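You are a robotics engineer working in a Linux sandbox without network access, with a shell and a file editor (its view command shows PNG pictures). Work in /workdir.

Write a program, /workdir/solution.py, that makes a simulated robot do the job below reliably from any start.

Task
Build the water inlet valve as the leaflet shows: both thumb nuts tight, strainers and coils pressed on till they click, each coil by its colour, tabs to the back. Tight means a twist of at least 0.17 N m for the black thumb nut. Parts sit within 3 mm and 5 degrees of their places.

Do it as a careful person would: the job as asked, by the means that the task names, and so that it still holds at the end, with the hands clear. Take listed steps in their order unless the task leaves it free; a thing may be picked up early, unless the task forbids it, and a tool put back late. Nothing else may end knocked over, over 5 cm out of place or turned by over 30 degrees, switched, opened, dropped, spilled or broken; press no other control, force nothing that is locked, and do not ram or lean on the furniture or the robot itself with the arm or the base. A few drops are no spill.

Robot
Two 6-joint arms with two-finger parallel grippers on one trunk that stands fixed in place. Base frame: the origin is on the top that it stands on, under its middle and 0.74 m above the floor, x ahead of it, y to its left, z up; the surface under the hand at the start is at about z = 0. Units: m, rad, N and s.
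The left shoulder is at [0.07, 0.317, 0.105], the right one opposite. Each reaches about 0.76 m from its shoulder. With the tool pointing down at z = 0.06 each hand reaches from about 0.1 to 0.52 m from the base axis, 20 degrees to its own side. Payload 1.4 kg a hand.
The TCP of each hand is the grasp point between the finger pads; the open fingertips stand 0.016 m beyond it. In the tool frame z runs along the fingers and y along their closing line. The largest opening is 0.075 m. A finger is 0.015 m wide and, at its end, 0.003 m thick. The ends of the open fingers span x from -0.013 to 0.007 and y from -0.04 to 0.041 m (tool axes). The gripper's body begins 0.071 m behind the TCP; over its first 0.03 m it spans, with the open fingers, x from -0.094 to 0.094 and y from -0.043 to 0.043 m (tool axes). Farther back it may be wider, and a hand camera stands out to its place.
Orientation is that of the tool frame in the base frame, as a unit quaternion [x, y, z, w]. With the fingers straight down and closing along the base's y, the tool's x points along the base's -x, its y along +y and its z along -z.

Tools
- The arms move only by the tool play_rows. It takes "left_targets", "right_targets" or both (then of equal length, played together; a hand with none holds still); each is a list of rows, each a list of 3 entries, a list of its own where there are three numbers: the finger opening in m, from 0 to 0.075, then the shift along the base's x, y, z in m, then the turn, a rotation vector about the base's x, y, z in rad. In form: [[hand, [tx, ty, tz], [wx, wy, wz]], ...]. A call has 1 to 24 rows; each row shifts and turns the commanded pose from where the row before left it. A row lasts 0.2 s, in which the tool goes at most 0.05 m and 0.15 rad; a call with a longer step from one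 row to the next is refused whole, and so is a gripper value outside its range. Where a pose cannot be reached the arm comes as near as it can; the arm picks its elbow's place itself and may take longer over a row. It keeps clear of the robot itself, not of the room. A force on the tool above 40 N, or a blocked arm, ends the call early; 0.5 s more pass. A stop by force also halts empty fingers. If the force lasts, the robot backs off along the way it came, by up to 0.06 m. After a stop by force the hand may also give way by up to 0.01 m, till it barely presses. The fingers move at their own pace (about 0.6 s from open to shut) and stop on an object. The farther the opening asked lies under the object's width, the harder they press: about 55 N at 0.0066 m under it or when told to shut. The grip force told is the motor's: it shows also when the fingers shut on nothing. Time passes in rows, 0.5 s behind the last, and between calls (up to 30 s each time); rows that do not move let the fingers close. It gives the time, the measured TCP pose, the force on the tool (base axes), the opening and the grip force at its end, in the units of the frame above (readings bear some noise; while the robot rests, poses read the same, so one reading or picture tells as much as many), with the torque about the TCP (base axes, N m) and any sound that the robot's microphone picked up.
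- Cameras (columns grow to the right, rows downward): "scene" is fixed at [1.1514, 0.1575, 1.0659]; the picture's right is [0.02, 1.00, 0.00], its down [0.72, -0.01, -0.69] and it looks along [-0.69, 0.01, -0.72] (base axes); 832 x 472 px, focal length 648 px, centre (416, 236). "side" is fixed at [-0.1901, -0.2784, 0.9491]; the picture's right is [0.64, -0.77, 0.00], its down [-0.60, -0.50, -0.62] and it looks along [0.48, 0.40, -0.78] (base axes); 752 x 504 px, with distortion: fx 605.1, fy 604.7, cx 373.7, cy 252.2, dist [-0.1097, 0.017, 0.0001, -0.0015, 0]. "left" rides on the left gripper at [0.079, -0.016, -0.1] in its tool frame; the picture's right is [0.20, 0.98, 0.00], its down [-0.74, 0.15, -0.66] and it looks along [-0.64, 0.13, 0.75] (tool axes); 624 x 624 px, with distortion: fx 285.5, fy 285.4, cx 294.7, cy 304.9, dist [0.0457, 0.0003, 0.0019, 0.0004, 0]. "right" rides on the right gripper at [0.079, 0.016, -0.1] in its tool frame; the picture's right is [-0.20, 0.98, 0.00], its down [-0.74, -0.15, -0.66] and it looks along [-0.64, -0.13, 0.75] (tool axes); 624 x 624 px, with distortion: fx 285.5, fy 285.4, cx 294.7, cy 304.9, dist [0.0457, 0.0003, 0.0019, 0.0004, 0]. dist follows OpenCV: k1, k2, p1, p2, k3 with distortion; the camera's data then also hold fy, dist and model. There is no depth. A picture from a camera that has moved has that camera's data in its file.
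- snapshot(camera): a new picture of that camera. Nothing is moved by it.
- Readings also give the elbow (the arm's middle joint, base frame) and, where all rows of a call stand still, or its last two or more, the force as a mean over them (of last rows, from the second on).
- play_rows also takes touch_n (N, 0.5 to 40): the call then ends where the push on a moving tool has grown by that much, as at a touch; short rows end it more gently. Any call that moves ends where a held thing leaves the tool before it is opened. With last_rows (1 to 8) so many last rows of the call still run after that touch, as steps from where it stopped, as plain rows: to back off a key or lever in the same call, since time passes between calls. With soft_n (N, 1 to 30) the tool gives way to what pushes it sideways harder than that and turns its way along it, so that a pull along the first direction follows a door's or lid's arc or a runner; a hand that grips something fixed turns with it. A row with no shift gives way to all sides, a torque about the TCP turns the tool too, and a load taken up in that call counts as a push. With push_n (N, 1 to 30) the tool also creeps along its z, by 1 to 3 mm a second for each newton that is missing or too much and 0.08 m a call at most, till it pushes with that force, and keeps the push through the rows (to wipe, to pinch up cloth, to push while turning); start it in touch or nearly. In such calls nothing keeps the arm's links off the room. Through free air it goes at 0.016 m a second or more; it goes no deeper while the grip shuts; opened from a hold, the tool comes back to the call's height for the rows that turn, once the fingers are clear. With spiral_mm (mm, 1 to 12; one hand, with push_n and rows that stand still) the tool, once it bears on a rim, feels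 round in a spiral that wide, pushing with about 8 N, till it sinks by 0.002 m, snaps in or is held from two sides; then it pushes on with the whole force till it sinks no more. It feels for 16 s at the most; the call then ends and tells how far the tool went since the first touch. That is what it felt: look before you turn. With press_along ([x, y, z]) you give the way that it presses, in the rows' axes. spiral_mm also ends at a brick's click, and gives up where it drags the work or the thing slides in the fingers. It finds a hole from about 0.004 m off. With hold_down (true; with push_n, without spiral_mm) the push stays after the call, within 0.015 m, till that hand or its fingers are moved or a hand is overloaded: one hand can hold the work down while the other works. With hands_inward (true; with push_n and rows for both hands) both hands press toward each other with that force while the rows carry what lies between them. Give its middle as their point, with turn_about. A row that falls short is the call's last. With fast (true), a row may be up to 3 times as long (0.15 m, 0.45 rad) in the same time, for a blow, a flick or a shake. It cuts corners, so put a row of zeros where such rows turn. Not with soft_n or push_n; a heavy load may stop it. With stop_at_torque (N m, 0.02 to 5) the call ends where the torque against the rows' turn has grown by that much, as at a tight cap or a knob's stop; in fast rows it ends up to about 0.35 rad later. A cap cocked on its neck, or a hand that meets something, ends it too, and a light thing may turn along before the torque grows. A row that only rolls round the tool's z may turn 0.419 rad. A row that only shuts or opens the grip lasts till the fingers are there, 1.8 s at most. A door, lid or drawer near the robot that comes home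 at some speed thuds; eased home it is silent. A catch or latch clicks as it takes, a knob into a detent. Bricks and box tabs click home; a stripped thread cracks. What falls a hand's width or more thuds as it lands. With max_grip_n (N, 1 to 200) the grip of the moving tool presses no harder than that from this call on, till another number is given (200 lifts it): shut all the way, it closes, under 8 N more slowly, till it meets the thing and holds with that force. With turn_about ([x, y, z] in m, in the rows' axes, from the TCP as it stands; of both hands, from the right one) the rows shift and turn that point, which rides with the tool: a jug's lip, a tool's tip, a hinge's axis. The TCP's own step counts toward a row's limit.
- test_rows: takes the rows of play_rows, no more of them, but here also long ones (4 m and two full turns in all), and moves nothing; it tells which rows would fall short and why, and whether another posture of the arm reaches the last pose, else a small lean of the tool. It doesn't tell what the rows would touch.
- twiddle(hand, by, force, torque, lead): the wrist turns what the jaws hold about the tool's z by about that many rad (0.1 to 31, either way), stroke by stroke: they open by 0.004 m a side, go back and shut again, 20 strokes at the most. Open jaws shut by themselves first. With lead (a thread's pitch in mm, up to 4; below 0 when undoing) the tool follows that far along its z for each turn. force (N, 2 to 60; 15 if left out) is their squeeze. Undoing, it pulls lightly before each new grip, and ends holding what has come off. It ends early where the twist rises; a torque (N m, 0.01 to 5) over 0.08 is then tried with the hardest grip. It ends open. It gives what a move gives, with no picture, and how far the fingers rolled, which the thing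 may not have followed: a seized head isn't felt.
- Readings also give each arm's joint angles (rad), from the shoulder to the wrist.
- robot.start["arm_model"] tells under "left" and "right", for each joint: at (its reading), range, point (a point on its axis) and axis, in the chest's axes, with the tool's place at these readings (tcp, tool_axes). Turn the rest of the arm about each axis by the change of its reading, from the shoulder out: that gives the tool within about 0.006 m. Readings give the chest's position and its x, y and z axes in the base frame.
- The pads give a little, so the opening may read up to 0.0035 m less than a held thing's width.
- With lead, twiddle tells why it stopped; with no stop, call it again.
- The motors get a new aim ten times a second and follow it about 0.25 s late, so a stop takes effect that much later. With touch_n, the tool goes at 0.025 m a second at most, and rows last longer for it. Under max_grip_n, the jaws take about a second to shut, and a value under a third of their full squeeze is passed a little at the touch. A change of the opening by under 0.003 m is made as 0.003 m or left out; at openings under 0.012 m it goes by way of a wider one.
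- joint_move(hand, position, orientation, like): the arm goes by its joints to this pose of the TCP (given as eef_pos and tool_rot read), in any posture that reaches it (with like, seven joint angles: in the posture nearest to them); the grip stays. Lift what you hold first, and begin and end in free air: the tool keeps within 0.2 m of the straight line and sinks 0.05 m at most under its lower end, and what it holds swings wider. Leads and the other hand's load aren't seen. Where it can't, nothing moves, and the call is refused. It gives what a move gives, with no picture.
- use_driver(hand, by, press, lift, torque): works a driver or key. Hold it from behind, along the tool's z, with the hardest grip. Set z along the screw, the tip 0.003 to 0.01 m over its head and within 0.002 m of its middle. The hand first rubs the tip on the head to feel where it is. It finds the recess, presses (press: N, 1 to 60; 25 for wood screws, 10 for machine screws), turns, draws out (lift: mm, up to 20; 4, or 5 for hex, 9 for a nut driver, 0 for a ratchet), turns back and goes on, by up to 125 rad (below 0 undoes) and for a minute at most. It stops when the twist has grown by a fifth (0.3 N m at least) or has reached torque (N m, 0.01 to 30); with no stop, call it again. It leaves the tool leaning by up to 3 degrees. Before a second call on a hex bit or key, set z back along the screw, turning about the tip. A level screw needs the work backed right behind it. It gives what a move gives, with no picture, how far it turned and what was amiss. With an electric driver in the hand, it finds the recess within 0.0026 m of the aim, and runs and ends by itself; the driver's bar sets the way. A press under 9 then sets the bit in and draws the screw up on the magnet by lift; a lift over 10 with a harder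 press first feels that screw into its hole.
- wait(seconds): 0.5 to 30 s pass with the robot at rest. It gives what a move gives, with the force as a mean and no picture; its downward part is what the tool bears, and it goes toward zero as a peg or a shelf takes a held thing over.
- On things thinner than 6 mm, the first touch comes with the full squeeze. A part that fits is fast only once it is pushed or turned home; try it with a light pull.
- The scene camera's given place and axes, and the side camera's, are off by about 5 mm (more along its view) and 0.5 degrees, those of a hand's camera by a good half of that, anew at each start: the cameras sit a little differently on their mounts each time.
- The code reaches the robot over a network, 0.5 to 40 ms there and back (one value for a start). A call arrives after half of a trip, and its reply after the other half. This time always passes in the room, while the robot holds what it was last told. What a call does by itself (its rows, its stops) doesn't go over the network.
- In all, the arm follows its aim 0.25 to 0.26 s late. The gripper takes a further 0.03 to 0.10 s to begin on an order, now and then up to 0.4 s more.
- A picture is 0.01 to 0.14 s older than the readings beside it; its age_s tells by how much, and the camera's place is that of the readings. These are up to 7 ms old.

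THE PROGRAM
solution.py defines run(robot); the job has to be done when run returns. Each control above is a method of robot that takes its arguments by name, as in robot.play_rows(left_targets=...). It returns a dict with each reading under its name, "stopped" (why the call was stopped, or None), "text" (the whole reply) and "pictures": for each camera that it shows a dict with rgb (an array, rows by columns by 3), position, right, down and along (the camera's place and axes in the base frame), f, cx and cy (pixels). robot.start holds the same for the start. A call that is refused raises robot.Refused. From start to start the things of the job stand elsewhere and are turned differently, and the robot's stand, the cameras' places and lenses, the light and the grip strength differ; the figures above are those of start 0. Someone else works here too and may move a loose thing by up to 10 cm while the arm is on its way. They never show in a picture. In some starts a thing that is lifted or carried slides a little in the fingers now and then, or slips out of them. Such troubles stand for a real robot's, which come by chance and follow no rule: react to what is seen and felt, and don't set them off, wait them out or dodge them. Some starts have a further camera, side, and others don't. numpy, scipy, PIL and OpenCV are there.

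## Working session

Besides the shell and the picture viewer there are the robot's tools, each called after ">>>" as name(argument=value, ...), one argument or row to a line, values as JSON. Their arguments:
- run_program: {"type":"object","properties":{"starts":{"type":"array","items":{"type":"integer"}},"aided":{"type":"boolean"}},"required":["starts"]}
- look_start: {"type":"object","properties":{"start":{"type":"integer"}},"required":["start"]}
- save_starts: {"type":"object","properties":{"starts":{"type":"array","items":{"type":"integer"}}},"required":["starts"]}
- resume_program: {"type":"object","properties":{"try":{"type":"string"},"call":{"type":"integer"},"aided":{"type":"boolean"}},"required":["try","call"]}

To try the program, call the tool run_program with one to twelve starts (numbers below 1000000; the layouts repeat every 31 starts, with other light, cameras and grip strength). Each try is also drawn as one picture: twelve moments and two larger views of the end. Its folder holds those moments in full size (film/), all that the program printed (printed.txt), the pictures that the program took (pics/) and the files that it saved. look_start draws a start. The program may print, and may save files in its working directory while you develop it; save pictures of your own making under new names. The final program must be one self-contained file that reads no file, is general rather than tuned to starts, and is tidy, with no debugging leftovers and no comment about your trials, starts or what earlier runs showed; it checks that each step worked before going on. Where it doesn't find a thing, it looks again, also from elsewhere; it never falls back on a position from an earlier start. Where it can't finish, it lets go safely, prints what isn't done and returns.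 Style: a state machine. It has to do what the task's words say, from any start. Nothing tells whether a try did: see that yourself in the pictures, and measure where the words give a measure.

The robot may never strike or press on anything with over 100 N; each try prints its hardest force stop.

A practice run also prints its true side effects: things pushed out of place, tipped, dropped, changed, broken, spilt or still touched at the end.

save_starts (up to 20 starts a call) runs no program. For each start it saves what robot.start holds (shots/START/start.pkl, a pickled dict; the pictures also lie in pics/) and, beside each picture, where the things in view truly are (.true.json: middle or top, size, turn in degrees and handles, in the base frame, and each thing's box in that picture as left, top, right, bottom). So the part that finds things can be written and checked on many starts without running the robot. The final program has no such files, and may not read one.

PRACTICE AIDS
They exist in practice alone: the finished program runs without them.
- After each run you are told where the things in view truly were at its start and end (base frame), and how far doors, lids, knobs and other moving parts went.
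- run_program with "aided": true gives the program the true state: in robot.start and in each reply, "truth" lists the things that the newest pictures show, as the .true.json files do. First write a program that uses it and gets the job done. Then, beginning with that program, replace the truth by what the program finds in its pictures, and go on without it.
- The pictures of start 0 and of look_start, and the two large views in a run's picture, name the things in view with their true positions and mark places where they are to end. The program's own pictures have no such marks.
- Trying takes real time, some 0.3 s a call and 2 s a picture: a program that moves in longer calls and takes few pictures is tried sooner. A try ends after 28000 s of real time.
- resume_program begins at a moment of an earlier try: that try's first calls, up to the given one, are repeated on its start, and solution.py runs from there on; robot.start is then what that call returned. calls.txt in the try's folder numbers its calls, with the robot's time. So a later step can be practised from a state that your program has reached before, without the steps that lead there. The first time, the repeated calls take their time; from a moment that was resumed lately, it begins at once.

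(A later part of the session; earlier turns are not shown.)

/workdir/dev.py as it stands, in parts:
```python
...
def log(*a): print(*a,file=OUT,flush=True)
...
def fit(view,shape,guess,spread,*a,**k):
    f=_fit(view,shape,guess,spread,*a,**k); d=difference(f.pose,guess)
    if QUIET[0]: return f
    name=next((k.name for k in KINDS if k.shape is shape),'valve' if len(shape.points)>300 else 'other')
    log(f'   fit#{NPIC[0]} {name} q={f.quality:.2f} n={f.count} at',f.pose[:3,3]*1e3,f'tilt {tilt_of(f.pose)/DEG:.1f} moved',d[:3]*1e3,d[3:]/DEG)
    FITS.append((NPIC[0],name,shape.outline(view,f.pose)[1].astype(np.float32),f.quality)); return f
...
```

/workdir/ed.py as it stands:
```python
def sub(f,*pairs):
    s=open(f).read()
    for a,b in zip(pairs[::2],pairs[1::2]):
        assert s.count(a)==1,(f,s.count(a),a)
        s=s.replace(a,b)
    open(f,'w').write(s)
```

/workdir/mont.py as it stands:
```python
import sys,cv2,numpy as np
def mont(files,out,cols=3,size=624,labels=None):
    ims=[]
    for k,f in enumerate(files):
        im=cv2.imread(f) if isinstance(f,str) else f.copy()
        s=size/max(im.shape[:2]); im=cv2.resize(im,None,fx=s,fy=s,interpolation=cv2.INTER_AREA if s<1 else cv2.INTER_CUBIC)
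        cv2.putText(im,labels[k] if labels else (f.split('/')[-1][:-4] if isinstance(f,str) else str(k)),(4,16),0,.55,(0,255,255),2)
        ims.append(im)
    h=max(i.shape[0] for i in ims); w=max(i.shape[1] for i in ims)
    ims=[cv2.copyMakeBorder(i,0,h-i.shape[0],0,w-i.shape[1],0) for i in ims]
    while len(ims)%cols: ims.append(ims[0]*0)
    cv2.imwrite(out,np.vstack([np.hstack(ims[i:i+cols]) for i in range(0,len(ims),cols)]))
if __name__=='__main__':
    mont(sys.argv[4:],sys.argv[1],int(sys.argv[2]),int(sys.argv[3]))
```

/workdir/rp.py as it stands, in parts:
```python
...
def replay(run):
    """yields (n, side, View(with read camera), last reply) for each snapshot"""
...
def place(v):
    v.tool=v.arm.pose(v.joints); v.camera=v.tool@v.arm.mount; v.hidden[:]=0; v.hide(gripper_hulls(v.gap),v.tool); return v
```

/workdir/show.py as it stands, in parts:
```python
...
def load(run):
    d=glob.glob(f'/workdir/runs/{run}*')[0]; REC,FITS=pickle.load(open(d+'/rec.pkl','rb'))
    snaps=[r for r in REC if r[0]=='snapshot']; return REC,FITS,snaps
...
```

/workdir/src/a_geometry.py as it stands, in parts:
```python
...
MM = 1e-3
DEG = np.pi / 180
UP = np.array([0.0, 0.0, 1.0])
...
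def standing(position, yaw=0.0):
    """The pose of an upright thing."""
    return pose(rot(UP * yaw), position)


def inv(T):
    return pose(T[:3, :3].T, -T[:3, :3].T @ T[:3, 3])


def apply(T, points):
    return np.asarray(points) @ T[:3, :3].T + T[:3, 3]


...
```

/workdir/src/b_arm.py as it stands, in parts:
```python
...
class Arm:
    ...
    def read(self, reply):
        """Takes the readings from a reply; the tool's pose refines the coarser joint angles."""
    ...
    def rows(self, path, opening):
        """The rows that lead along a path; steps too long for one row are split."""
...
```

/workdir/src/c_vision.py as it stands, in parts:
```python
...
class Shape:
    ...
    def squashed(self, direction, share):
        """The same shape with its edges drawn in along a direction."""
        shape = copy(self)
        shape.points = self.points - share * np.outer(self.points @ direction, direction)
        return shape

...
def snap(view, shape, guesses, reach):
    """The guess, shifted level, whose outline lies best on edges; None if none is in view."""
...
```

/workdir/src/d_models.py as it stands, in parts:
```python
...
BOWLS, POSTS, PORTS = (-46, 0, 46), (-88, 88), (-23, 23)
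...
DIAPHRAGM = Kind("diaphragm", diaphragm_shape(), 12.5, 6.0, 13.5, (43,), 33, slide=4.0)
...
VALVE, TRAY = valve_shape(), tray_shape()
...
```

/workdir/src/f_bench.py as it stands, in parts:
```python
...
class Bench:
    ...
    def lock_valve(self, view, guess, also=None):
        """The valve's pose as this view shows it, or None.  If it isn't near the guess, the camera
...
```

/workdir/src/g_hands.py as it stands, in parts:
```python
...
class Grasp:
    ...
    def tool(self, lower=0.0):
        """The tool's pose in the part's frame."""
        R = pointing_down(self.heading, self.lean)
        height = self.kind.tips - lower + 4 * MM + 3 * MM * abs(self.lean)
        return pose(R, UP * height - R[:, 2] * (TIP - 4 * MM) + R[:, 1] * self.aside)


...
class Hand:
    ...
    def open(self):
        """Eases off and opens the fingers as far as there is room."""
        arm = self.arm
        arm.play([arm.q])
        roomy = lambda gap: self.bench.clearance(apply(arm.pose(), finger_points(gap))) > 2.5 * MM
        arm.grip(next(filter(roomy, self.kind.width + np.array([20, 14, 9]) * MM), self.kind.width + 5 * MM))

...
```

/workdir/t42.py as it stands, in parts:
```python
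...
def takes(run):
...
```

```bash
cd /workdir && cat t41.py t42.py rp.py lg.sh ed.py show.py; ls runs; free -m
```

```text
exec(open('/workdir/lib.py').read())
import re
from show import load
np.set_printoptions(precision=1,suppress=True,linewidth=200)
for run in sys.argv[1:]:
    REC,F,S=load(run); L=open(glob.glob(f'runs/{run}*')[0]+'/log.txt').read().split('\n'); print('##',run); rows=[]
    for i,l in enumerate(L):
        if l.startswith('=====') or 'FORCE' in l or 'TAKEN' in l:
            if rows: print('    n',len(rows),'est',np.mean(rows,0)[:3],'true',np.mean(rows,0)[3:6],'tilt,ok',np.mean(rows,0)[6:]); rows=[]
            print(l[:60])
            if 'tube' in l: break
        if 'ALIGNED' in l:
            n=int(l.split('call')[1]); v=[float(x) for x in re.findall(r'-?[\d.]+',l.split('call')[0])]; r=REC[n]
            if r[0]!='snapshot': continue
            T=r[2]['truth']; W=next(a for a in T if a['name']=='valve body'); W=standing(W['centre'][:2]+[0],W['yaw']*DEG)
            d=max((a for a in T if a['name']=='diaphragm'),key=lambda a:a['centre'][2]); p=np.array(d['centre'])-[0,0,.00675]
            m=min((apply(W,[x*MM,.015,.043]) for x in BOWLS),key=lambda m:apart(m,p)); base=np.array([.06,.3*(1 if r[1]['camera']=='left' else -1),0]); o=(m-base)*[1,1,0]; o/=np.linalg.norm(o)
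            rows.append([*v[:3],*(np.array([o,np.cross(UP,o),UP])@(p-m)*1e3),d['tilt'],'True' in L[i+1]])
    if rows: print('    n',len(rows),'est',np.mean(rows,0)[:3],'true',np.mean(rows,0)[3:6],'tilt,ok',np.mean(rows,0)[6:])
exec(open('/workdir/rp.py').read())
import re
np.set_printoptions(precision=2,suppress=True,linewidth=200)
KIND=dict((k.name,k) for k in KINDS)
def takes(run):
    b,V,REC=replay(run); L=open(glob.glob(f'runs/{run}*')[0]+'/log.txt').read().split('\n'); FITS=load(run)[1]
    idx=[i for i,r in enumerate(REC) if r[0]=='snapshot']
    for i,l in enumerate(L):
        if l.startswith('====='): kind=KIND[l[6:].split(' at ')[0]]; head=float(re.search(r'heading (-?\d+)',l).group(1))*DEG
        if 'TAKEN' in l:
            n=int(re.search(r'fit#(\d+)',L[i-1]).group(1)); v0,v=place(V[n-1]),place(V[n]); a=v.arm
            g=Grasp(a,kind,head); h=Hand(b,g); seen=h.locate(v0,shifted(v0.tool@inv(g.tool()),-UP*3*MM),14)
            if seen is None: continue
            a.link=v0.joints.copy()
            for j in range(idx[n-2]+1,idx[n-1]):
                if REC[j][0]=='play_rows' and REC[j][1][a.side+'_targets'][-1][0]==0: break
                if REC[j][0]!='test_rows': a.read(REC[j][2])
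            yield kind,v,inv(a.pose())@seen,g
if __name__=='__main__':
  for run in sys.argv[1:]:
    for kind,v,held,g in takes(run):
        if kind is not DIAPHRAGM: continue
        held[1,3]=.0003*(1 if v.side=='left' else -1); res=[]
        for s in np.arange(.0,.14,.01):
            for sx in (-.02,0,.02):
                sh=kind.shape.squashed(held[1,:3],s).squashed(held[0,:3],sx); G=snap(v,sh,[v.tool@held],3)
                f=fit(v,sh,G,[1*DEG,1*DEG,1e-4,2*MM,2*MM,.01*MM],widths=(2,1.5,1,1)); P,px,nn=sh.outline(v,f.pose); o,w=nearest_edges(v,px,nn,1)
                res.append(((w*np.exp(-o*o/.5)).mean(),s,sx,(inv(v.tool)@f.pose)[:3,3]*1e3))
        r=max(res,key=lambda r:r[0]); print(run,v.side,'gap %.1f'%(v.gap*1e3),'pre',held[:3,3]*1e3,'best %.2f s %.2f sx %.2f'%r[:3],r[3])
exec(open('/workdir/lib.py').read())
from show import load
class Fake:
    def __init__(s,st): s.start=st
def replay(run):
    """yields (n, side, View(with read camera), last reply) for each snapshot"""
    REC,FITS,S=load(run); st=REC[0][2]; b=Bench(Fake(st))
    for a in b.arms: b.calibrate_mount(a,st['pictures'][a.side])
    out={}; n=0
    for name,k,r in REC[1:]:
        if name=='snapshot':
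            n+=1; side,p=list(r['pictures'].items())[0]; v=View({**p,'rgb':cv2.imdecode(p['rgb'],1)})
            v.truth=r.get('truth'); v.side=side
            if side in('left','right'):
                a=b.arms[side=='right']; v.joints=a.link.copy(); v.q=a.q.copy(); v.gap=a.gap; v.arm=a
            out[n]=v
        elif name!='test_rows':
            for a in b.arms:
                if a.side+'_eef_pos' in r: a.read(r)
    return b,out,REC
def place(v):
    v.tool=v.arm.pose(v.joints); v.camera=v.tool@v.arm.mount; v.hidden[:]=0; v.hide(gripper_hulls(v.gap),v.tool); return v
#!/bin/bash
# lg.sh RUN [pattern] : condensed log
for d in runs/$1*; do echo "## $d $(stat -c %y $d/log.txt | cut -c12-19)"; grep -E "${2:-=====|SETBACK|ENTER False|TIGHTEN|Traceback|Error|^calls|stopped|heard}" $d/log.txt | cut -c1-${3:-130}; done
def sub(f,*pairs):
    s=open(f).read()
    for a,b in zip(pairs[::2],pairs[1::2]):
        assert s.count(a)==1,(f,s.count(a),a)
        s=s.replace(a,b)
    open(f,'w').write(s)
"""show.py RUN n[,n..] [scale] [x0,y0,x1,y1] : hand pictures with fits"""
import sys,pickle,glob,cv2,numpy as np
from mont import mont
def load(run):
    d=glob.glob(f'/workdir/runs/{run}*')[0]; REC,FITS=pickle.load(open(d+'/rec.pkl','rb'))
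    snaps=[r for r in REC if r[0]=='snapshot']; return REC,FITS,snaps
if __name__=='__main__':
    REC,FITS,snaps=load(sys.argv[1]); s=float(sys.argv[3]) if len(sys.argv)>3 else 1
    box=[int(v) for v in sys.argv[4].split(',')] if len(sys.argv)>4 and sys.argv[4]!='-' else None
    ims=[]
    for n in map(int,sys.argv[2].split(',')):
        p=list(snaps[n-1][2]['pictures'].values())[0]; im=cv2.imdecode(p['rgb'],1)[:,:,::-1]
        x0,y0,x1,y1=box or (0,0,im.shape[1],im.shape[0])
        im=cv2.resize(np.ascontiguousarray(im[y0:y1,x0:x1]),None,fx=s,fy=s,interpolation=cv2.INTER_CUBIC if s>=1 else cv2.INTER_AREA)
        if len(sys.argv)<=5:
          for k,name,px,q in FITS:
            if k==n:
                for u in px: cv2.circle(im,tuple(np.rint((u-[x0,y0]+.5)*s-.5).astype(int).tolist()),1 if s>2 else 0,(0,255,0) if name=='valve' else (0,0,255),-1)
        cv2.putText(im,str(n),(4,16),0,.6,(0,255,255),2); ims.append(im)
    c=max(1,min(len(ims),int(1700//ims[0].shape[1]))); H=max(i.shape[0] for i in ims); W=max(i.shape[1] for i in ims)
    out=np.zeros((H*((len(ims)+c-1)//c),W*c,3),np.uint8)
    for i,im in enumerate(ims): out[i//c*H:i//c*H+im.shape[0],i%c*W:i%c*W+im.shape[1]]=im
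    cv2.imwrite('/workdir/v/s.png',out)
003_start0
004_start1
004_start2
004_start4
004_start9
005_start15
005_start6
006_start11
006_start23
006_start25
007_start0
007_start3
007_start5
008_start0
008_start3
009_start9
010_start0
011_start11
011_start23
012_start11
012_start23
013_start23
014_start23
015_start23
016_start23
017_start31
017_start40
017_start42
017_start46
018_start0
018_start1
018_start11
018_start15
018_start23
018_start9
019_start9
020_start9
021_start0
021_start16
021_start23
021_start9
022_start0
022_start16
022_start23
022_start3
               total        used        free      shared  buff/cache   available
Mem:            3984         328        3022          13         862        3656
Swap:              0           0           0
```

```bash
cd /workdir && cat lib.py x5.py && cat > t43.py <<'E'
exec(open('/workdir/t42.py').read().split("if __name__")[0])
def variants(v,held,gap,mode):
    sh=DIAPHRAGM.shape; piv=UP*9.75*MM
    if mode=='old': sh=sh.squashed(held[1,:3],(12.5*MM-gap)/(29*MM)); sz=1.5
    else:
        s=(mode[0]*MM-gap)/(29*MM); sh=sh.squashed(held[1,:3],s).squashed(held[0,:3],-mode[1]*s); sz=mode[2]
    f=fit(v,sh,snap(v,sh,[v.tool@held],7),[DEG,DEG,1e-4,1.5*MM,1.5*MM,sz*MM],piv,(2,1.5,1,1))
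    return inv(v.tool)@f.pose,f.quality
MODES=['old',(13,.2,1.5),(13,.2,.3),(13,.0,.3),(12.5,0,.3),(13,.4,.3)]
for run in sys.argv[1:]:
    b,V,REC=replay(run); L=open(glob.glob(f'runs/{run}*')[0]+'/log.txt').read().split('\n')
    idx=[i for i,r in enumerate(REC) if r[0]=='snapshot']; num={i:n+1 for n,i in enumerate(idx)}
    groups=[]; 
    for l in L:
        if l.startswith('=====') : kind=l[6:].split(' at ')[0]
        if 'TAKEN' in l: groups.append([])
        if 'ALIGNED' in l and kind=='diaphragm':
            n=int(l.split('call')[1])
            if REC[n][0]=='snapshot': groups[-1].append(num[n])
    T=list(takes(run))
    if len(T)!=len(groups): print('mismatch',len(T),len(groups)); continue
    for (kind,v,held,g),ns in zip(T,groups):
        if kind is not DIAPHRAGM or not ns or v.gap>.0108: continue
        held[1,3]-=apply(held,UP*9.75*MM)[1]; H=[variants(v,held,v.gap,m) for m in MODES]; true=[]
        for n in ns[:4]:
            w=place(V[n]); W=next(a for a in w.truth if a['name']=='valve body'); W=standing(W['centre'][:2]+[0],W['yaw']*DEG)
            d=max((a for a in w.truth if a['name']=='diaphragm'),key=lambda a:a['centre'][2]); p=np.array(d['centre'])-[0,0,.00675]
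            b.valve=W; S=b.lock_valve(w,W)
            if S is None: continue
            true.append(apply(inv(w.tool)@S@inv(W),p))
        if not true: continue
        true=np.mean(true,0)*1e3
        print(run,v.side,'gap %.1f'%(v.gap*1e3),'true',true,'pre',held[:3,3]*1e3-true)
        print('      ',*[f'{h[:3,3]*1e3-true}'.replace('  ',' ') for h,q in H])
E
python t43.py 021_start0 021_start16 021_start23 021_start9 022_start0 022_start16 022_start23 022_start3 018_start1 018_start11 018_start15 2>&1 | tail -70
```

```text
import glob,pickle,sys,os
for _f in sorted(glob.glob('/workdir/src/*.py')): exec(compile(open(_f).read(),_f,'exec'))
np.set_printoptions(precision=3,suppress=True,linewidth=170)
from mont import mont
def draw(view,shape,T,s=3,im=None,col=(0,255,0)):
    P,px,n=shape.outline(view,T)
    if im is None: im=cv2.resize(view.rgb[:,:,::-1],None,fx=s,fy=s,interpolation=cv2.INTER_CUBIC)
    for p in px: cv2.circle(im,tuple(np.rint((p+.5)*s-.5).astype(int).tolist()),1,col,-1)
    return im
def experiment(R):
    j=Job(R); s=j.wake
    while s!=j.pick: s=s()
    b=j.bench; h=j.hand; a=h.arm
    for k in range(4):
        try: h.approach(j.part); break
        except Setback: j.recover(); j.choose(); h=j.hand; a=h.arm
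    _grip=a.grip; a.grip=lambda o,**k:_grip(o,max_grip_n=8)
    h.take(j.part); a.grip=_grip; b.parts.remove(j.part)
    turn=j.fittings[h.grasp.heading][1]; seat=j.seat
    h.carry(b.valve@seat.pose(turn,.052),.1)
    for F in (8,16,200):
        a.grip(0.,max_grip_n=F); a.play([a.aim]*3); h.grip_gap=a.gap
        a.rise(.02); h.look_in_hand(b.picture(a),4); log('FORCE',F,a.gap,h.held[:3,3]*1e3,'pic',NPIC[0]); a.line(b.valve@seat.pose(turn,.05)@inv(h.held),still=2)
        for t in range(5):
            m=h.align(seat.pose(turn,.043))
            if h.enter(m): a.anchor(); a.rise(.011,.2)
021_start0 left gap 10.1 true [ 1.74 -0.14 21.1 ] pre [-1.68  0.26  0.1 ]
       [-1.76 0.52 0.75] [-1.48 0.44 -0.07] [-1.56 0.47 0.06] [-1.38 0.42 0.02] [-1.45 0.48 0.12] [-0.67 0.27 0.04]
021_start0 left gap 10.1 true [ 3.94 -0.97 20.64] pre [-3.95  1.06  0.52]
       [-1.75 1.33 1.15] [-1.41 1.25 0.43] [-1.46 1.27 0.52] [-1.35 1.25 0.47] [-1.42 1.25 0.6 ] [-1.74 1.3  0.5 ]
021_start0 left gap 10.1 true [ 2.2   0.02 21.44] pre [-1.76  0.08  0.56]
       [-1.87 0.29 1.04] [-1.66 0.25 0.45] [-1.73 0.26 0.53] [-1.55 0.22 0.48] [-1.63 0.26 0.6 ] [-2.07 0.32 0.53]
021_start16 left gap 10.2 true [ 1.48 -0.1  21.89] pre [-1.27  0.2  -0.25]
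       [-1.82 0.39 0.89] [-1.49 0.3  0.13] [-1.33 0.27 -0.2 ] [-1.16 0.23 -0.22] [-1.2  0.31 -0.17] [-1.62 0.31 -0.19]
021_start16 left gap 10.2 true [ 1.54 -0.17 21.2 ] pre [-1.87  0.18  0.63]
       [-2.34 0.5  1.78] [-1.71 0.35 0.47] [-1.78 0.36 0.61] [-1.64 0.35 0.65] [-1.73 0.42 0.78] [-2.07 0.39 0.58]
021_start16 left gap 10.2 true [ 0.91  0.02 21.69] pre [-1.34  0.08  0.34]
       [-2.17 0.28 1.32] [-1.88 0.23 0.73] [-1.69 0.2  0.33] [-1.55 0.17 0.33] [-1.63 0.21 0.44] [-0.81 -0.01 0.27]
021_start23 right gap 10.2 true [ 1.36 -0.41 23.02] pre [-0.93  0.43 -1.13]
       [-0.87 0.34 -1.13] [-1.22 0.3 -0.69] [-0.99 0.34 -1.05] [-0.82 0.37 -1.18] [-0.87 0.34 -1.14] [-1.23 0.33 -1. ]
021_start23 right gap 10.1 true [ 1.57  0.14 22.13] pre [-1.41 -0.05  0.01]
       [-1.89 -0.33 1. ] [-1.27 -0.17 -0.29] [-1.44 -0.21 -0.02] [-1.32 -0.21 -0.02] [-1.39 -0.23 0.09] [-1.63 -0.24 0.02]
021_start23 right gap 10.2 true [ 0.47  0.5  21.3 ] pre [-1.21 -0.46  0.96]
       [-2.09 -0.78 1.56] [-1.61 -0.63 0.58] [-1.8 -0.68 0.9 ] [-1.69 -0.65 0.89] [-1.74 -0.75 0.95] [-2. -0.7 0.9]
021_start9 right gap 10.2 true [ 0.18  0.37 20.84] pre [ 0.06 -0.28  0.24]
       [ 0.25 -0.68 0.04] [-0.18 -0.6  0.56] [-0.  -0.56 0.28] [ 0.18 -0.55 0.19] [ 0.13 -0.7  0.21] [-0.25 -0.57 0.38]
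021_start9 right gap 10.2 true [ 0.27 -0.31 20.7 ] pre [-0.28  0.36  1.21]
       [-1.11 -0.19 2.67] [-0.45 -0.02 1.11] [-0.49 -0.03 1.19] [-0.27 0.01 1.16] [-0.37 -0.07 1.27] [-0.67 -0.06 1.23]
018_start1 right gap 10.0 true [ 1.41 -0.3  21.43] pre [-1.06  0.26  0.46]
       [-2.19 0.14 1.11] [-1.54 0.25 -0.18] [-1.89 0.19 0.37] [-1.75 0.23 0.41] [-1.85 0.17 0.51] [-2.13 0.17 0.41]
018_start1 right gap 10.0 true [ 1.02 -0.1  21.1 ] pre [-0.48  0.04 -0.02]
       [-1.13 -0.  -0.32] [-1.54 0.09 0.2 ] [-1.43 0.11 0.02] [-1.25 0.13 -0.09] [-1.3 -0.02 -0.05] [-1.79 0.05 0.12]
018_start1 right gap 10.0 true [ 2.   -0.28 21.17] pre [-1.46  0.39  0.4 ]
       [-2.04 0.23 1.3 ] [-1.58 0.3  0.45] [-1.54 0.31 0.4 ] [-1.45 0.32 0.39] [-1.54 0.32 0.48] [-1.82 0.28 0.39]
018_start11 left gap 10.3 true [ 0.5  -0.05 21.35] pre [ 0.1   0.1  -0.52]
       [ 0.13 0.37 -0.49] [ 0.29 0.28 -0.89] [ 0.09 0.33 -0.57] [ 0.21 0.31 -0.61] [ 0.13 0.38 -0.5 ] [-0.14 0.36 -0.52]
018_start11 left gap 10.3 true [-0.07  0.23 20.83] pre [ 0.15 -0.17  0.01]
       [0.05 0.06 0.04] [ 1.72 -0.35 -0.55] [ 1.45 -0.3 -0.01] [ 0.16 -0.01 -0.09] [0.06 0.06 0.01] [-0.2  0.08 0.03]
018_start11 left gap 10.3 true [ 0.5   0.34 21.53] pre [ 0.05 -0.33  0.44]
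       [-0.37 -0.02 0.65] [-0.41 -0.07 0.6 ] [-0.35 -0.08 0.47] [-0.17 -0.11 0.36] [-0.25 -0.04 0.47] [-0.59 -0.04 0.51]
018_start15 right gap 10.0 true [ 1.41 -0.3  21.43] pre [-1.06  0.26  0.46]
       [-2.19 0.14 1.11] [-1.54 0.25 -0.18] [-1.89 0.19 0.37] [-1.75 0.23 0.41] [-1.85 0.17 0.51] [-2.13 0.17 0.41]
018_start15 right gap 10.0 true [ 1.02 -0.1  21.1 ] pre [-0.48  0.04 -0.02]
       [-1.13 -0.  -0.32] [-1.54 0.09 0.2 ] [-1.43 0.11 0.02] [-1.25 0.13 -0.09] [-1.3 -0.02 -0.05] [-1.79 0.05 0.12]
018_start15 right gap 10.0 true [ 2.   -0.28 21.17] pre [-1.46  0.39  0.4 ]
       [-2.04 0.23 1.3 ] [-1.58 0.3  0.45] [-1.54 0.31 0.4 ] [-1.45 0.32 0.39] [-1.54 0.32 0.48] [-1.82 0.28 0.39]
```

```bash
cd /workdir && for r in 021_start0 021_start16 021_start23 021_start9 018_start15 018_start11; do echo "## $r"; grep -E "truth (diaphragm|guide)" runs/$r/log.txt | tail -6; done; for r in 022_start0 022_start16 022_start23 022_start3; do echo "## $r"; grep -E "FORCE|ENTER" runs/$r/log.txt | cut -c1-60; done; python - <<'E'
from show import load
for r in ['021_start0','021_start16','021_start23']:
    REC,F,S=load(r); print([a for a in REC[0][2]['truth'] if a['name'] in('valve body','diaphragm')][:3])
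E
```

```text
## 021_start0
   truth diaphragm [-45.01  13.57  40.  ] yaw 35 tilt 0
## 021_start16
   truth diaphragm [-44.71  13.44  40.  ] yaw -36 tilt 0
## 021_start23
   truth guide tube [-45.49  13.42  60.  ] yaw 180 tilt 0
   truth guide tube [-0.77 12.98 60.  ] yaw 180 tilt 0
   truth guide tube [-45.49  13.42  60.  ] yaw 180 tilt 0
   truth guide tube [45.75 13.41 60.  ] yaw 180 tilt 0
   truth guide tube [-0.77 12.98 60.  ] yaw 180 tilt 0
   truth guide tube [-45.49  13.42  60.  ] yaw 180 tilt 0
## 021_start9
   truth diaphragm [-45.57  15.42  40.  ] yaw -329 tilt 0
## 018_start15
   truth diaphragm [-46.17  14.08  40.  ] yaw 194 tilt 0
   truth diaphragm [-0.48 13.92 40.  ] yaw 196 tilt 0
   truth diaphragm [-46.17  14.08  40.  ] yaw 194 tilt 0
## 018_start11
   truth guide tube [-45.88  14.96  60.  ] yaw -194 tilt 0
   truth guide tube [-0.7  15.64 60.  ] yaw 151 tilt 0
   truth guide tube [-45.88  14.96  60.  ] yaw -194 tilt 0
   truth guide tube [44.99 15.   60.  ] yaw 136 tilt 0
   truth guide tube [-0.7  15.64 60.  ] yaw 151 tilt 0
   truth guide tube [-45.88  14.96  60.  ] yaw -194 tilt 0
## 022_start0
FORCE 8 0.0115 [ 0.15  0.66 20.33] pic 35
 ENTER True [-0.81  0.01 -4.34] F [-2.4  1.7  1.4]
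 ENTER True [-1.05 -0.48 -4.86] F [-3.5  1.2  0.8]
 ENTER True [-0.97  0.07 -3.01] F [-1.3  0.7  1.2]
 ENTER True [-1.04 -0.36 -3.93] F [-3.   0.3  1.4]
 ENTER True [-0.95 -0.29 -7.12] F [-2.8  1.3  0.8]
FORCE 16 0.0109 [ 0.52  0.49 19.87] pic 47
 ENTER True [-1.44 -0.23 -5.77] F [-2.5  1.1  1.4]
 ENTER True [-0.76  0.35 -3.81] F [-3.1  1.8  1.3]
 ENTER True [-1.34 -0.26 -4.19] F [-2.6  1.5  1.7]
 ENTER True [-0.69  0.01 -4.16] F [-3.2  0.5  1.6]
 ENTER True [-0.78  0.03 -3.16] F [-2.4  1.1  1.1]
FORCE 200 0.0101 [ 0.31  0.69 20.24] pic 58
 ENTER True [-1.19  0.04 -5.2 ] F [-3.1  1.7 -0.1]
 ENTER True [-1.35  0.18 -6.88] F [-3.1  1.   1.5]
 ENTER True [-1.49 -0.02 -3.78] F [-1.8  1.1  1.1]
 ENTER True [-1.12  0.04 -3.32] F [-3.3  1.   0.9]
 ENTER True [-0.78 -0.35 -3.48] F [-2.1  0.1  1.1]
## 022_start16
FORCE 8 0.0115 [ 1.21  0.12 20.77] pic 32
 ENTER True [-1.39  0.6  -6.17] F [-2.8  1.1  1. ]
 ENTER True [-1.29  0.52 -5.59] F [-2.7  1.8 -0.3]
 ENTER True [-0.82  0.62 -4.55] F [-0.5 -0.2  1.6]
 ENTER True [-0.75  1.05 -4.78] F [-2.   1.   1.1]
 ENTER True [-0.59  0.43 -4.4 ] F [-0.6  0.1  1. ]
FORCE 16 0.0106 [ 0.22 -0.06 21.91] pic 46
 ENTER True [-1.54  0.54 -4.57] F [-1.3  0.4  1.1]
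 ENTER True [-1.62 -0.12 -5.46] F [-1.7  2.2  0.9]
 ENTER True [-1.31  0.1  -3.53] F [-2.7  1.9  1.6]
 ENTER True [-1.17  0.14 -5.34] F [-2.   1.9  1.4]
 ENTER True [-2.04  0.42 -4.79] F [-2.2 -0.1  1.2]
FORCE 200 0.01 [-0.68  0.17 23.39] pic 58
 ENTER True [-1.3   0.15 -5.09] F [-1.2  1.6  1. ]
 ENTER True [-0.99  0.23 -4.08] F [-1.7  0.6  1.4]
 ENTER True [-1.54 -0.21 -4.7 ] F [-2.1  0.9  1.3]
 ENTER True [-1.2  -0.05 -5.75] F [-2.   0.1  1.8]
 ENTER True [-1.45 -0.02 -5.61] F [-2.3  0.8  0.9]
## 022_start23
FORCE 8 0.0113 [ 1.34  0.06 20.57] pic 34
 ENTER True [-1.47 -0.11 -5.07] F [-1.7 -1.9  0.2]
 ENTER True [-0.98 -0.15 -3.41] F [-1.5 -0.7  1.1]
 ENTER True [-1.   -0.24 -3.51] F [-2.  -2.7  1.1]
 ENTER True [-0.98 -0.12 -3.72] F [-1.5 -1.5  0.7]
 ENTER True [-1.11 -0.07 -3.48] F [-1.7 -1.6  1.6]
FORCE 16 0.0106 [ 1.04  0.01 20.71] pic 47
 ENTER True [-0.52 -0.04 -3.87] F [-0.5 -2.5  1.2]
 ENTER True [-0.81 -0.67 -4.14] F [-1.9 -1.3  1.7]
 ENTER True [-1.18 -0.54 -4.52] F [-0.9 -1.4  1.3]
 ENTER True [-1.56  0.   -5.82] F [-1.9 -2.6  1.2]
 ENTER True [-0.47  0.06 -4.02] F [-2.6 -1.7  0.6]
FORCE 200 0.0102 [ 0.71  0.05 21.11] pic 59
 ENTER True [-0.83 -0.26 -4.37] F [-1.1 -2.4  1.6]
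 ENTER True [-1.11 -0.23 -4.  ] F [-2.  -2.2  0.4]
 ENTER True [-1.27  0.04 -5.37] F [-1.7 -3.5 -0.2]
 ENTER True [-1.15  0.04 -4.55] F [-3.7 -2.4  0.9]
 ENTER True [-1.46  0.02 -4.01] F [-2.9 -3.4  0. ]
## 022_start3
FORCE 8 0.0115 [ 1.97  0.32 20.15] pic 36
 ENTER True [-1.57  0.31 -6.46] F [-3.3  1.9 -0.4]
 ENTER True [-1.33  0.02 -4.81] F [-3.5  1.4  0.5]
 ENTER True [-2.09 -0.08 -5.8 ] F [-2.8  1.4  0.7]
 ENTER True [-2.16 -0.01 -5.59] F [-3.2  0.6 -0.4]
 ENTER True [-2.12  0.34 -6.25] F [-3.7  1.8 -0.6]
FORCE 16 0.0105 [ 1.48  0.24 20.94] pic 50
 ENTER True [-0.95  0.05 -4.46] F [-1.   0.   1.6]
 ENTER True [-1.95  0.09 -5.16] F [-2.8  0.3  0.2]
 ENTER True [-1.38  0.05 -4.28] F [-2.1  0.6  0.7]
 ENTER True [-1.17  0.09 -5.04] F [-3.2  1.3  0.5]
 ENTER True [-1.41  0.24 -5.78] F [-2.8  1.3  0.4]
FORCE 200 0.0102 [ 0.64  0.41 22.09] pic 63
 ENTER True [-0.96 -0.27 -4.35] F [-3.6 -0.1  0.4]
 ENTER True [-1.22  0.29 -5.02] F [-4.2  0.6  0.2]
 ENTER True [-0.66  0.29 -5.46] F [-3.9  1.1  0.5]
 ENTER True [-1.22 -0.2  -5.32] F [-4.2  0.9 -0.3]
 ENTER True [-1.66 -0.38 -8.12] F [-4.1  0.7  0.4]
[{'name': 'valve body', 'centre': [0.334, 0.183, 0.033], 'size': [0.22, 0.108, 0.065], 'yaw': -162.0, 'tilt': 0, 'foot_top_z': [0.0, 0.065]}, {'name': 'diaphragm', 'centre': [0.167, 0.442, 0.007], 'size': [0.029, 0.029, 0.014], 'yaw': 27.0, 'tilt': 0, 'foot_top_z': [0.0, 0.014]}, {'name': 'diaphragm', 'centre': [0.164, 0.538, 0.007], 'size': [0.029, 0.029, 0.014], 'yaw': -103.0, 'tilt': 0, 'foot_top_z': [0.0, 0.014]}]
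[{'name': 'valve body', 'centre': [0.252, 0.184, 0.033], 'size': [0.22, 0.108, 0.065], 'yaw': 150.0, 'tilt': 0, 'foot_top_z': [0.0, 0.065]}, {'name': 'diaphragm', 'centre': [0.245, 0.463, 0.011], 'size': [0.029, 0.029, 0.014], 'yaw': 133.0, 'tilt': 0, 'foot_top_z': [0.004, 0.018]}, {'name': 'diaphragm', 'centre': [0.182, 0.509, 0.007], 'size': [0.029, 0.029, 0.014], 'yaw': -35.0, 'tilt': 0, 'foot_top_z': [0.0, 0.014]}]
[{'name': 'valve body', 'centre': [0.29, -0.073, 0.033], 'size': [0.22, 0.108, 0.065], 'yaw': -26.0, 'tilt': 0, 'foot_top_z': [0.0, 0.065]}, {'name': 'diaphragm', 'centre': [0.124, 0.221, 0.007], 'size': [0.029, 0.029, 0.014], 'yaw': -11.0, 'tilt': 0, 'foot_top_z': [0.0, 0.014]}, {'name': 'diaphragm', 'centre': [0.256, 0.21, 0.011], 'size': [0.029, 0.029, 0.014], 'yaw': -90.0, 'tilt': 0, 'foot_top_z': [0.004, 0.018]}]
```

```bash
cd /workdir && cat > t44.py <<'E'
exec(open('/workdir/rp.py').read())
np.set_printoptions(precision=2,suppress=True,linewidth=200)
def subset(m):
    s=copy(VALVE); s.points=VALVE.points[m]; s.tangents=VALVE.tangents[m]; return s
P=VALVE.points/MM
parts={'base':np.abs(P[:,2]-10.8)<.1,'label':np.abs(P[:,2]-11.1)<.05,'block':np.abs(P[:,2]-32)<.1,'rimout':(np.abs(P[:,2]-43)<.1)&(np.min([np.hypot(P[:,0]-x,P[:,1]-15) for x in BOWLS],0)>20),'rimin':(np.abs(P[:,2]-43)<.1)&(np.min([np.hypot(P[:,0]-x,P[:,1]-15) for x in BOWLS],0)<20),'ports':np.abs(P[:,2]-35.2)<.1,'seat':np.abs(P[:,2]-33)<.1}
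for run in sys.argv[1:]:
    b,V,REC=replay(run); FITS=load(run)[1]; rows={k:[] for k in parts}; cnt=0
    for n,name,px,q in FITS:
        if name=='valve' and q>.75 and V[n].gap>.07 and cnt<10 and V[n].truth:
            w=place(V[n]); W=next((a for a in w.truth if a['name']=='valve body'),None)
            if W is None: continue
            S=b.lock_valve(w,standing(W['centre'][:2]+[0],W['yaw']*DEG))
            if S is None: continue
            cnt+=1
            for k,m in parts.items():
                f=fit(w,subset(m),S,[1e-5,1e-5,1e-5,2*MM,2*MM,1e-6],widths=(2,1.5,1,1))
                if f.count>12: rows[k].append([*(inv(S)@f.pose)[:2,3]*1e3,f.quality])
    print(run,cnt,*[f'{k} {np.median(r,0)}' for k,r in rows.items() if r])
E
python t44.py 021_start0 021_start16 021_start23 021_start9 018_start11 018_start15; python - <<'E'
from show import load
for r in ['021_start0','021_start16','021_start23','021_start9','018_start11','018_start15']:
    REC,F,S=load(r); print(r,sorted(set((tuple(a['centre']),a['yaw']) for s in S for a in s[2].get('truth',[]) if a['name']=='valve body')))
E
```

```text
021_start0 10 base [0.12 0.59 0.84] label [-0.3  -0.34  0.78] block [-0.13  0.11  0.93] rimout [-0.02 -0.13  0.93] rimin [ 0.06 -0.12  0.97] ports [-0.05 -0.02  0.79] seat [-0.03 -0.18  0.93]
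021_start16 9 base [-0.05  0.76  0.87] label [-0.   -0.05  0.86] block [-0.03  0.1   0.95] rimout [-0.   -0.06  0.94] rimin [ 0.03 -0.06  0.95] ports [0.   0.03 0.93] seat [ 0.04 -0.12  0.98]
021_start23 9 base [-0.12  0.38  0.86] label [ 0.03 -0.28  0.76] block [ 0.08 -0.06  0.95] rimout [ 0.   -0.01  0.94] rimin [-0.05 -0.07  0.95] ports [0.01 0.03 0.94] seat [-0.01 -0.11  0.99]
021_start9 10 base [0.16 0.57 0.76] label [ 0.   -0.16  0.78] block [0.08 0.15 0.92] rimout [-0.01 -0.07  0.92] rimin [ 0.04 -0.04  0.97] ports [-0.02  0.05  0.9 ] seat [ 0.01 -0.12  0.98]
018_start11 10 base [-0.1   0.26  0.85] label [ 0.24 -0.18  0.79] block [-0.08 -0.14  0.97] rimout [0.02 0.01 0.96] rimin [-0.02 -0.04  0.97] ports [0.02 0.03 0.92] seat [-0.01 -0.07  0.99]
018_start15 10 base [0.05 0.41 0.86] label [ 0.07 -0.18  0.78] block [0.09 0.01 0.94] rimout [-0.   -0.04  0.93] rimin [-0.02 -0.05  0.96] ports [-0.01  0.01  0.95] seat [-0.01 -0.12  0.99]
021_start0 [((0.334, 0.183, 0.033), -162.0)]
021_start16 [((0.252, 0.184, 0.033), 150.0)]
021_start23 [((0.29, -0.073, 0.033), -26.0)]
021_start9 [((0.232, -0.053, 0.033), 178.0)]
018_start11 [((0.241, 0.197, 0.033), 24.0)]
018_start15 [((0.239, -0.077, 0.033), -23.0)]
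```

```bash
cd /workdir && python - <<'E'
from ed import sub
sub('t43.py',"    T=list(takes(run))","""    seated=[[float(x) for x in re.findall(r'-?[\\d.]+',l.split('[')[1].split(']')[0])] for l in L if 'truth diaphragm' in l or 'truth guide' in l]
    bias=np.mean([[s[0]-46*round(s[0]/46),s[1]-15,0] for s in seated],0)*MM; print('bias',bias*1e3)
    ok=[]
    for l in L:
        if 'TAKEN' in l: ok.append('')
        if 'ENTER' in l: ok[-1]+='+' if 'True' in l else '-'
        if 'LOWER' in l: ok[-1]+=' '+l.split()[2]
    T=list(takes(run))""","inv(W),p))","inv(W),p-W[:3,:3]@bias))","for (kind,v,held,g),ns in zip(T,groups):","for (kind,v,held,g),ns,o in zip(T,groups,ok):","held[:3,3]*1e3-true)","held[:3,3]*1e3-true,o)")
E
python t43.py 021_start0 021_start16 021_start23 021_start9 018_start11 018_start15 2>&1 | tail -70
```

```text
bias [ 0.99 -1.43  0.  ]
021_start0 left gap 10.1 true [ 0.3   0.84 21.09] pre [-0.25 -0.72  0.11] -----+ -4.1
       [-0.32 -0.46 0.76] [-0.05 -0.54 -0.06] [-0.12 -0.52 0.08] [ 0.06 -0.57 0.04] [-0.01 -0.5  0.14] [ 0.76 -0.71 0.05]
021_start0 left gap 10.1 true [ 2.51  0.01 20.62] pre [-2.51  0.08  0.54] ------
       [-0.31 0.35 1.17] [0.03 0.27 0.45] [-0.02 0.29 0.54] [0.09 0.27 0.49] [0.01 0.27 0.62] [-0.3  0.32 0.51]
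021_start0 left gap 10.1 true [ 0.76  1.   21.43] pre [-0.33 -0.91  0.57] ------
       [-0.43 -0.69 1.05] [-0.23 -0.73 0.45] [-0.29 -0.72 0.53] [-0.11 -0.76 0.49] [-0.2 -0.72 0.61] [-0.63 -0.67 0.54]
bias [ 1.29 -1.56  0.  ]
021_start16 left gap 10.2 true [-0.08  1.19 21.85] pre [ 0.29 -1.09 -0.22] -----+ -2.8
       [-0.26 -0.9  0.93] [ 0.07 -0.99 0.17] [ 0.23 -1.02 -0.17] [ 0.4 -1.06 -0.18] [ 0.37 -0.98 -0.14] [-0.06 -0.98 -0.16]
021_start16 left gap 10.2 true [-0.02  1.12 21.2 ] pre [-0.31 -1.11  0.62] ------
       [-0.78 -0.79 1.78] [-0.15 -0.94 0.47] [-0.22 -0.93 0.61] [-0.08 -0.94 0.65] [-0.17 -0.87 0.78] [-0.51 -0.9  0.57]
021_start16 left gap 10.2 true [-0.65  1.31 21.65] pre [ 0.22 -1.21  0.37] ------
       [-0.61 -1.01 1.36] [-0.32 -1.06 0.76] [-0.13 -1.09 0.37] [ 0.01 -1.11 0.37] [-0.07 -1.08 0.47] [ 0.75 -1.3  0.31]
bias [-0.19 -1.62  0.  ]
021_start23 right gap 10.2 true [-0.26 -0.59 23.05] pre [ 0.69  0.61 -1.16] + -3.0
       [ 0.75 0.52 -1.16] [ 0.4  0.48 -0.71] [ 0.63 0.53 -1.08] [ 0.8  0.56 -1.21] [ 0.75 0.52 -1.16] [ 0.38 0.51 -1.03]
021_start23 right gap 10.1 true [-0.05 -0.05 22.1 ] pre [0.21 0.14 0.04] -----+ -4.4
       [-0.27 -0.13 1.02] [ 0.35 0.03 -0.27] [ 0.18 -0.01 0.01] [ 0.29 -0.02 0.01] [ 0.23 -0.04 0.11] [-0.01 -0.04 0.04]
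021_start23 right gap 10.2 true [-1.14  0.31 21.25] pre [ 0.4  -0.27  1.01] ---+ -3.0
       [-0.48 -0.59 1.6 ] [ 0.01 -0.44 0.63] [-0.19 -0.49 0.94] [-0.07 -0.46 0.94] [-0.13 -0.56 1. ] [-0.39 -0.51 0.94]
bias [0.43 0.42 0.  ]
021_start9 right gap 10.2 true [-0.24 -0.06 20.84] pre [0.48 0.15 0.24] --+ -3.8
       [ 0.67 -0.25 0.04] [ 0.24 -0.17 0.56] [ 0.42 -0.13 0.28] [ 0.6 -0.12 0.19] [ 0.55 -0.27 0.21] [ 0.17 -0.14 0.38]
021_start9 right gap 10.2 true [-0.16 -0.74 20.71] pre [0.15 0.78 1.2 ] + 3.7
       [-0.69 0.23 2.66] [-0.02 0.41 1.1 ] [-0.07 0.4  1.18] [0.16 0.44 1.16] [0.05 0.36 1.26] [-0.24 0.36 1.22]
bias [-0.74 -0.09  0.  ]
018_start11 left gap 10.3 true [ 0.59  0.69 21.34] pre [ 0.02 -0.64 -0.51] + -1.3
       [ 0.04 -0.37 -0.49] [ 0.2 -0.46 -0.89] [ 0.  -0.41 -0.57] [ 0.12 -0.43 -0.6 ] [ 0.04 -0.36 -0.49] [-0.23 -0.38 -0.52]
018_start11 left gap 10.3 true [ 0.02  0.97 20.82] pre [ 0.06 -0.91  0.02] -+ -1.6
       [-0.04 -0.68 0.05] [ 1.63 -1.09 -0.54] [ 1.36 -1.04 -0.01] [ 0.07 -0.75 -0.08] [-0.03 -0.68 0.02] [-0.29 -0.66 0.04]
018_start11 left gap 10.3 true [ 0.58  1.08 21.51] pre [-0.04 -1.07  0.46] + -2.8
       [-0.45 -0.76 0.66] [-0.5 -0.81 0.62] [-0.43 -0.82 0.49] [-0.25 -0.85 0.37] [-0.34 -0.78 0.48] [-0.67 -0.78 0.52]
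bias [-0.27 -0.97  0.  ]
018_start15 right gap 10.0 true [ 0.43 -0.57 21.42] pre [-0.09  0.53  0.47] -+ -3.6
       [-1.21 0.41 1.11] [-0.57 0.52 -0.17] [-0.91 0.46 0.38] [-0.77 0.5  0.42] [-0.88 0.44 0.51] [-1.16 0.44 0.42]
018_start15 right gap 10.0 true [ 0.05 -0.37 21.11] pre [ 0.49  0.3  -0.03] ---+ -3.7
       [-0.15 0.27 -0.33] [-0.57 0.36 0.19] [-0.46 0.38 0.01] [-0.28 0.4 -0.1 ] [-0.32 0.25 -0.06] [-0.82 0.31 0.11]
018_start15 right gap 10.0 true [ 1.03 -0.56 21.17] pre [-0.48  0.67  0.4 ] ------
       [-1.07 0.5  1.3 ] [-0.6  0.57 0.45] [-0.57 0.58 0.4 ] [-0.48 0.59 0.38] [-0.57 0.59 0.48] [-0.84 0.55 0.39]
```

```bash
cd /workdir && grep -E "=====|TAKEN|ALIGNED|ENTER|LOWER|truth" runs/021_start16/log.txt | cut -c1-120 | head -50; echo; grep -E "TAKEN|FORCE|ALIGNED|ENTER" runs/022_start16/log.txt | cut -c1-120 | tail -14
```

```text
===== diaphragm at -46 mm call 124 t 201.1 left part [267.87 393.62   5.14] heading 30 lean 0 cost 0.01 place None
===== diaphragm at -46 mm call 165 t 240.9 left part [247.63 416.26   3.43] heading 30 lean 0 cost 0.00 place None
 TAKEN gap 0.0102 held [-0.33  0.4  23.22] tilt 1.1
 ALIGNED [ 0.12 -0.07  2.95] [0.26 0.13 0.01] call 193
 ENTER False [0.75 0.08 4.97] F [ 0.5 -1.3 -0.2]
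 ALIGNED [0.27 0.1  2.8 ] [0.09 0.03 0.02] call 201
 ENTER False [ 0.99 -0.2   5.06] F [-0.3  0.6  0.4]
 ALIGNED [0.25 0.34 2.72] [ 0.39 -0.09  0.02] call 213
 ENTER False [0.36 0.47 2.11] F [-0.4  0.8 -0.7]
 ALIGNED [0.35 0.1  2.18] [ 0.31 -0.07  0.02] call 221
 ENTER False [ 0.91 -0.11  4.26] F [ 0.2 -0.7 -0.3]
 ALIGNED [ 0.55 -0.03  2.29] [ 0.24 -0.25  0.  ] call 233
 ENTER False [ 0.79 -0.14  3.36] F [-0.6 -0.2  0.2]
 ALIGNED [ 0.42 -0.05  1.82] [-0.14  0.2  -0.01] call 246
 ENTER True [-1.16  0.18 -4.95] F [-1.4  1.4  1.6]
 LOWER short -2.8 F [ 1.3 -1.7  2.2]
   truth diaphragm [-44.71  13.44  40.  ] yaw -36 tilt 0
===== diaphragm at +0 mm call 255 t 336.6 left part [194.02 509.99   1.72] heading 180 lean 0 cost 1.85 place None
 TAKEN gap 0.0102 held [-0.59  0.34 23.05] tilt 1.6
 ALIGNED [0.54 0.28 2.6 ] [-0.45 -0.14  0.29] call 279
 ENTER False [1.86 0.23 6.92] F [-0.4  0.  -0.1]
 ALIGNED [ 0.43 -0.38  2.39] [-0.25  0.36  0.29] call 288
 ENTER False [ 2.04 -0.53  7.05] F [-1.  -0.4  0. ]
 ALIGNED [ 0.52 -0.02  2.24] [-0.23  0.04  0.28] call 298
 ENTER False [ 1.78 -0.36  7.36] F [-0.5 -0.3  0.4]
 ALIGNED [0.58 0.4  2.39] [-0.06 -0.07  0.25] call 306
 ENTER False [1.81 0.69 6.14] F [ 1.5 -0.2 -0.3]
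 ALIGNED [ 0.79 -0.23  2.84] [-0.27  0.25  0.26] call 316
 ENTER False [ 2.27 -0.56  6.68] F [0.4 0.1 0.4]
 ALIGNED [0.69 0.49 3.15] [-0.04 -0.13  0.25] call 331
 ENTER False [2.21 0.74 7.28] F [-0.2 -0.6 -0.1]
===== diaphragm at +0 mm call 362 t 458.9 left part [255.02 465.71   2.6 ] heading 45 lean 0 cost 0.01 place None
 TAKEN gap 0.0102 held [-1.01  0.39 23.06] tilt 1.2
 ALIGNED [0.61 0.49 2.68] [ 0.15 -0.05  0.11] call 419
 ENTER False [2.35 1.59 7.53] F [0.9 0.7 0.6]
 ALIGNED [ 0.26 -0.08  2.93] [0.13 0.09 0.02] call 448
 ENTER False [3.21 0.44 9.61] F [ 0.  -0.2  0.4]
 ALIGNED [ 0.83 -0.47  3.04] [-0.36  0.13 -0.01] call 461
 ENTER False [2.78 0.29 8.35] F [-0.3 -0.1  0.2]
 ALIGNED [ 0.98 -0.39  2.9 ] [-0.29 -0.08  0.  ] call 477
 ENTER False [3.54 0.44 8.52] F [-0.1 -0.3  1.1]
 ALIGNED [ 0.77 -0.01  2.91] [-0.14 -0.11 -0.06] call 493
 ENTER False [2.36 1.02 8.49] F [ 0.3 -0.7 -0.1]
 ALIGNED [ 1.03 -0.37  2.76] [-0.15 -0.03 -0.06] call 505
 ENTER False [2.9  0.33 7.7 ] F [0.1 0.3 0.2]

 ENTER True [-1.17  0.14 -5.34] F [-2.   1.9  1.4]
 ALIGNED [-0.05  0.14  2.38] [ 0.34 -0.   -0.29] call 257
 ENTER True [-2.04  0.42 -4.79] F [-2.2 -0.1  1.2]
FORCE 200 0.01 [-0.68  0.17 23.39] pic 58
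 ALIGNED [ 0.74 -0.14  2.83] [-0.29 -0.4   0.18] call 271
 ENTER True [-1.3   0.15 -5.09] F [-1.2  1.6  1. ]
 ALIGNED [ 0.64 -0.    3.1 ] [0.17 0.04 0.06] call 283
 ENTER True [-0.99  0.23 -4.08] F [-1.7  0.6  1.4]
 ALIGNED [ 0.15 -0.45  2.13] [0.01 0.21 0.12] call 298
 ENTER True [-1.54 -0.21 -4.7 ] F [-2.1  0.9  1.3]
 ALIGNED [ 0.35 -0.27  2.15] [-0.02  0.1   0.13] call 307
 ENTER True [-1.2  -0.05 -5.75] F [-2.   0.1  1.8]
 ALIGNED [ 0.29 -0.26  2.92] [-0.13 -0.02  0.11] call 320
 ENTER True [-1.45 -0.02 -5.61] F [-2.3  0.8  0.9]
```

```bash
cd /workdir && cat t40.py; python t40.py 021_start16 2>&1 | head -60
```

```text
import re,sys,glob,numpy as np
from show import load
np.set_printoptions(precision=1,suppress=True,linewidth=200)
for run in sys.argv[1:]:
    REC,F,S=load(run); L=open(glob.glob(f'runs/{run}*')[0]+'/log.txt').read().split('\n'); print('##',run)
    for i,l in enumerate(L):
        if l.startswith('====='): kind=l[6:32]
        if 'ALIGNED' in l:
            n=int(l.split('call')[1]); v=[float(x) for x in re.findall(r'-?[\d.]+',l.split('call')[0])]; k=REC[n+1][1]; s='left' if 'left_targets' in k else 'right'
            z0=REC[n-1][2].get(s+'_eef_pos') or REC[n-2][2].get(s+'_eef_pos'); ok='True' in L[i+1]
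            m=[j for j in (n+1,n+2) if REC[j][0]=='play_rows' and len(REC[j][1][s+'_targets']) in((6,) if j==n+1 else (3,))]
            d=[(REC[j][2][s+'_eef_pos'][2]-z0[2])*1e3+v[2] for j in m]
            print(kind[:20],n,np.array(v[:3]),np.array(v[3:5]),'OK ' if ok else 'no ',np.array(d),np.array(REC[m[-1]][2][s+'_wrist_force']))
## 021_start16
diaphragm at -46 mm  193 [ 0.1 -0.1  3. ] [0.3 0.1] no  [-1.1 -1.2] [-5.4  2.7  5.7]
diaphragm at -46 mm  201 [0.3 0.1 2.8] [0.1 0. ] no  [-1.4 -1.5] [-4.3  2.6  4.5]
diaphragm at -46 mm  213 [0.2 0.3 2.7] [ 0.4 -0.1] no  [-1.2 -1.3] [-5.1  2.3  5.3]
diaphragm at -46 mm  221 [0.3 0.1 2.2] [ 0.3 -0.1] no  [-1.  -1.2] [-3.6  1.8  6.1]
diaphragm at -46 mm  233 [ 0.6 -0.   2.3] [ 0.2 -0.2] no  [-1.3 -1.3] [-5.2  2.4  5.2]
diaphragm at -46 mm  246 [ 0.4 -0.1  1.8] [-0.1  0.2] OK  [-4.5] [-1.4  1.4  1.6]
diaphragm at +0 mm c 279 [0.5 0.3 2.6] [-0.5 -0.1] no  [-1.2 -1.2] [-3.3  2.2  7.2]
diaphragm at +0 mm c 288 [ 0.4 -0.4  2.4] [-0.2  0.4] no  [-1.8 -1.9] [-4.1  1.2  7.2]
diaphragm at +0 mm c 298 [ 0.5 -0.   2.2] [-0.2  0. ] no  [-1.6 -1.7] [-3.8  2.3  7.4]
diaphragm at +0 mm c 306 [0.6 0.4 2.4] [-0.1 -0.1] no  [-1.5 -1.5] [-4.3  1.9  6.4]
diaphragm at +0 mm c 316 [ 0.8 -0.2  2.8] [-0.3  0.2] no  [-1.6 -1.7] [-3.3  1.4  7.5]
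diaphragm at +0 mm c 331 [0.7 0.5 3.1] [-0.  -0.1] no  [-1.1 -1.1] [-2.8  2.   6.6]
diaphragm at +0 mm c 419 [0.6 0.5 2.7] [ 0.1 -0.1] no  [2.3 2.3] [-3.4  1.5 10. ]
diaphragm at +0 mm c 448 [ 0.3 -0.1  2.9] [0.1 0.1] no  [2.2 2.2] [-3.   1.1  9. ]
diaphragm at +0 mm c 461 [ 0.8 -0.5  3. ] [-0.4  0.1] no  [1.9 2. ] [-3.7  2.   8.9]
diaphragm at +0 mm c 477 [ 1.  -0.4  2.9] [-0.3 -0.1] no  [2.1 2.1] [-3.2  2.2  8.9]
diaphragm at +0 mm c 493 [ 0.8 -0.   2.9] [-0.1 -0.1] no  [2.1 2.1] [-3.3  1.1  8.6]
diaphragm at +0 mm c 505 [ 1.  -0.4  2.8] [-0.1 -0. ] no  [2.1 2.3] [-3.   1.5  9.6]
```

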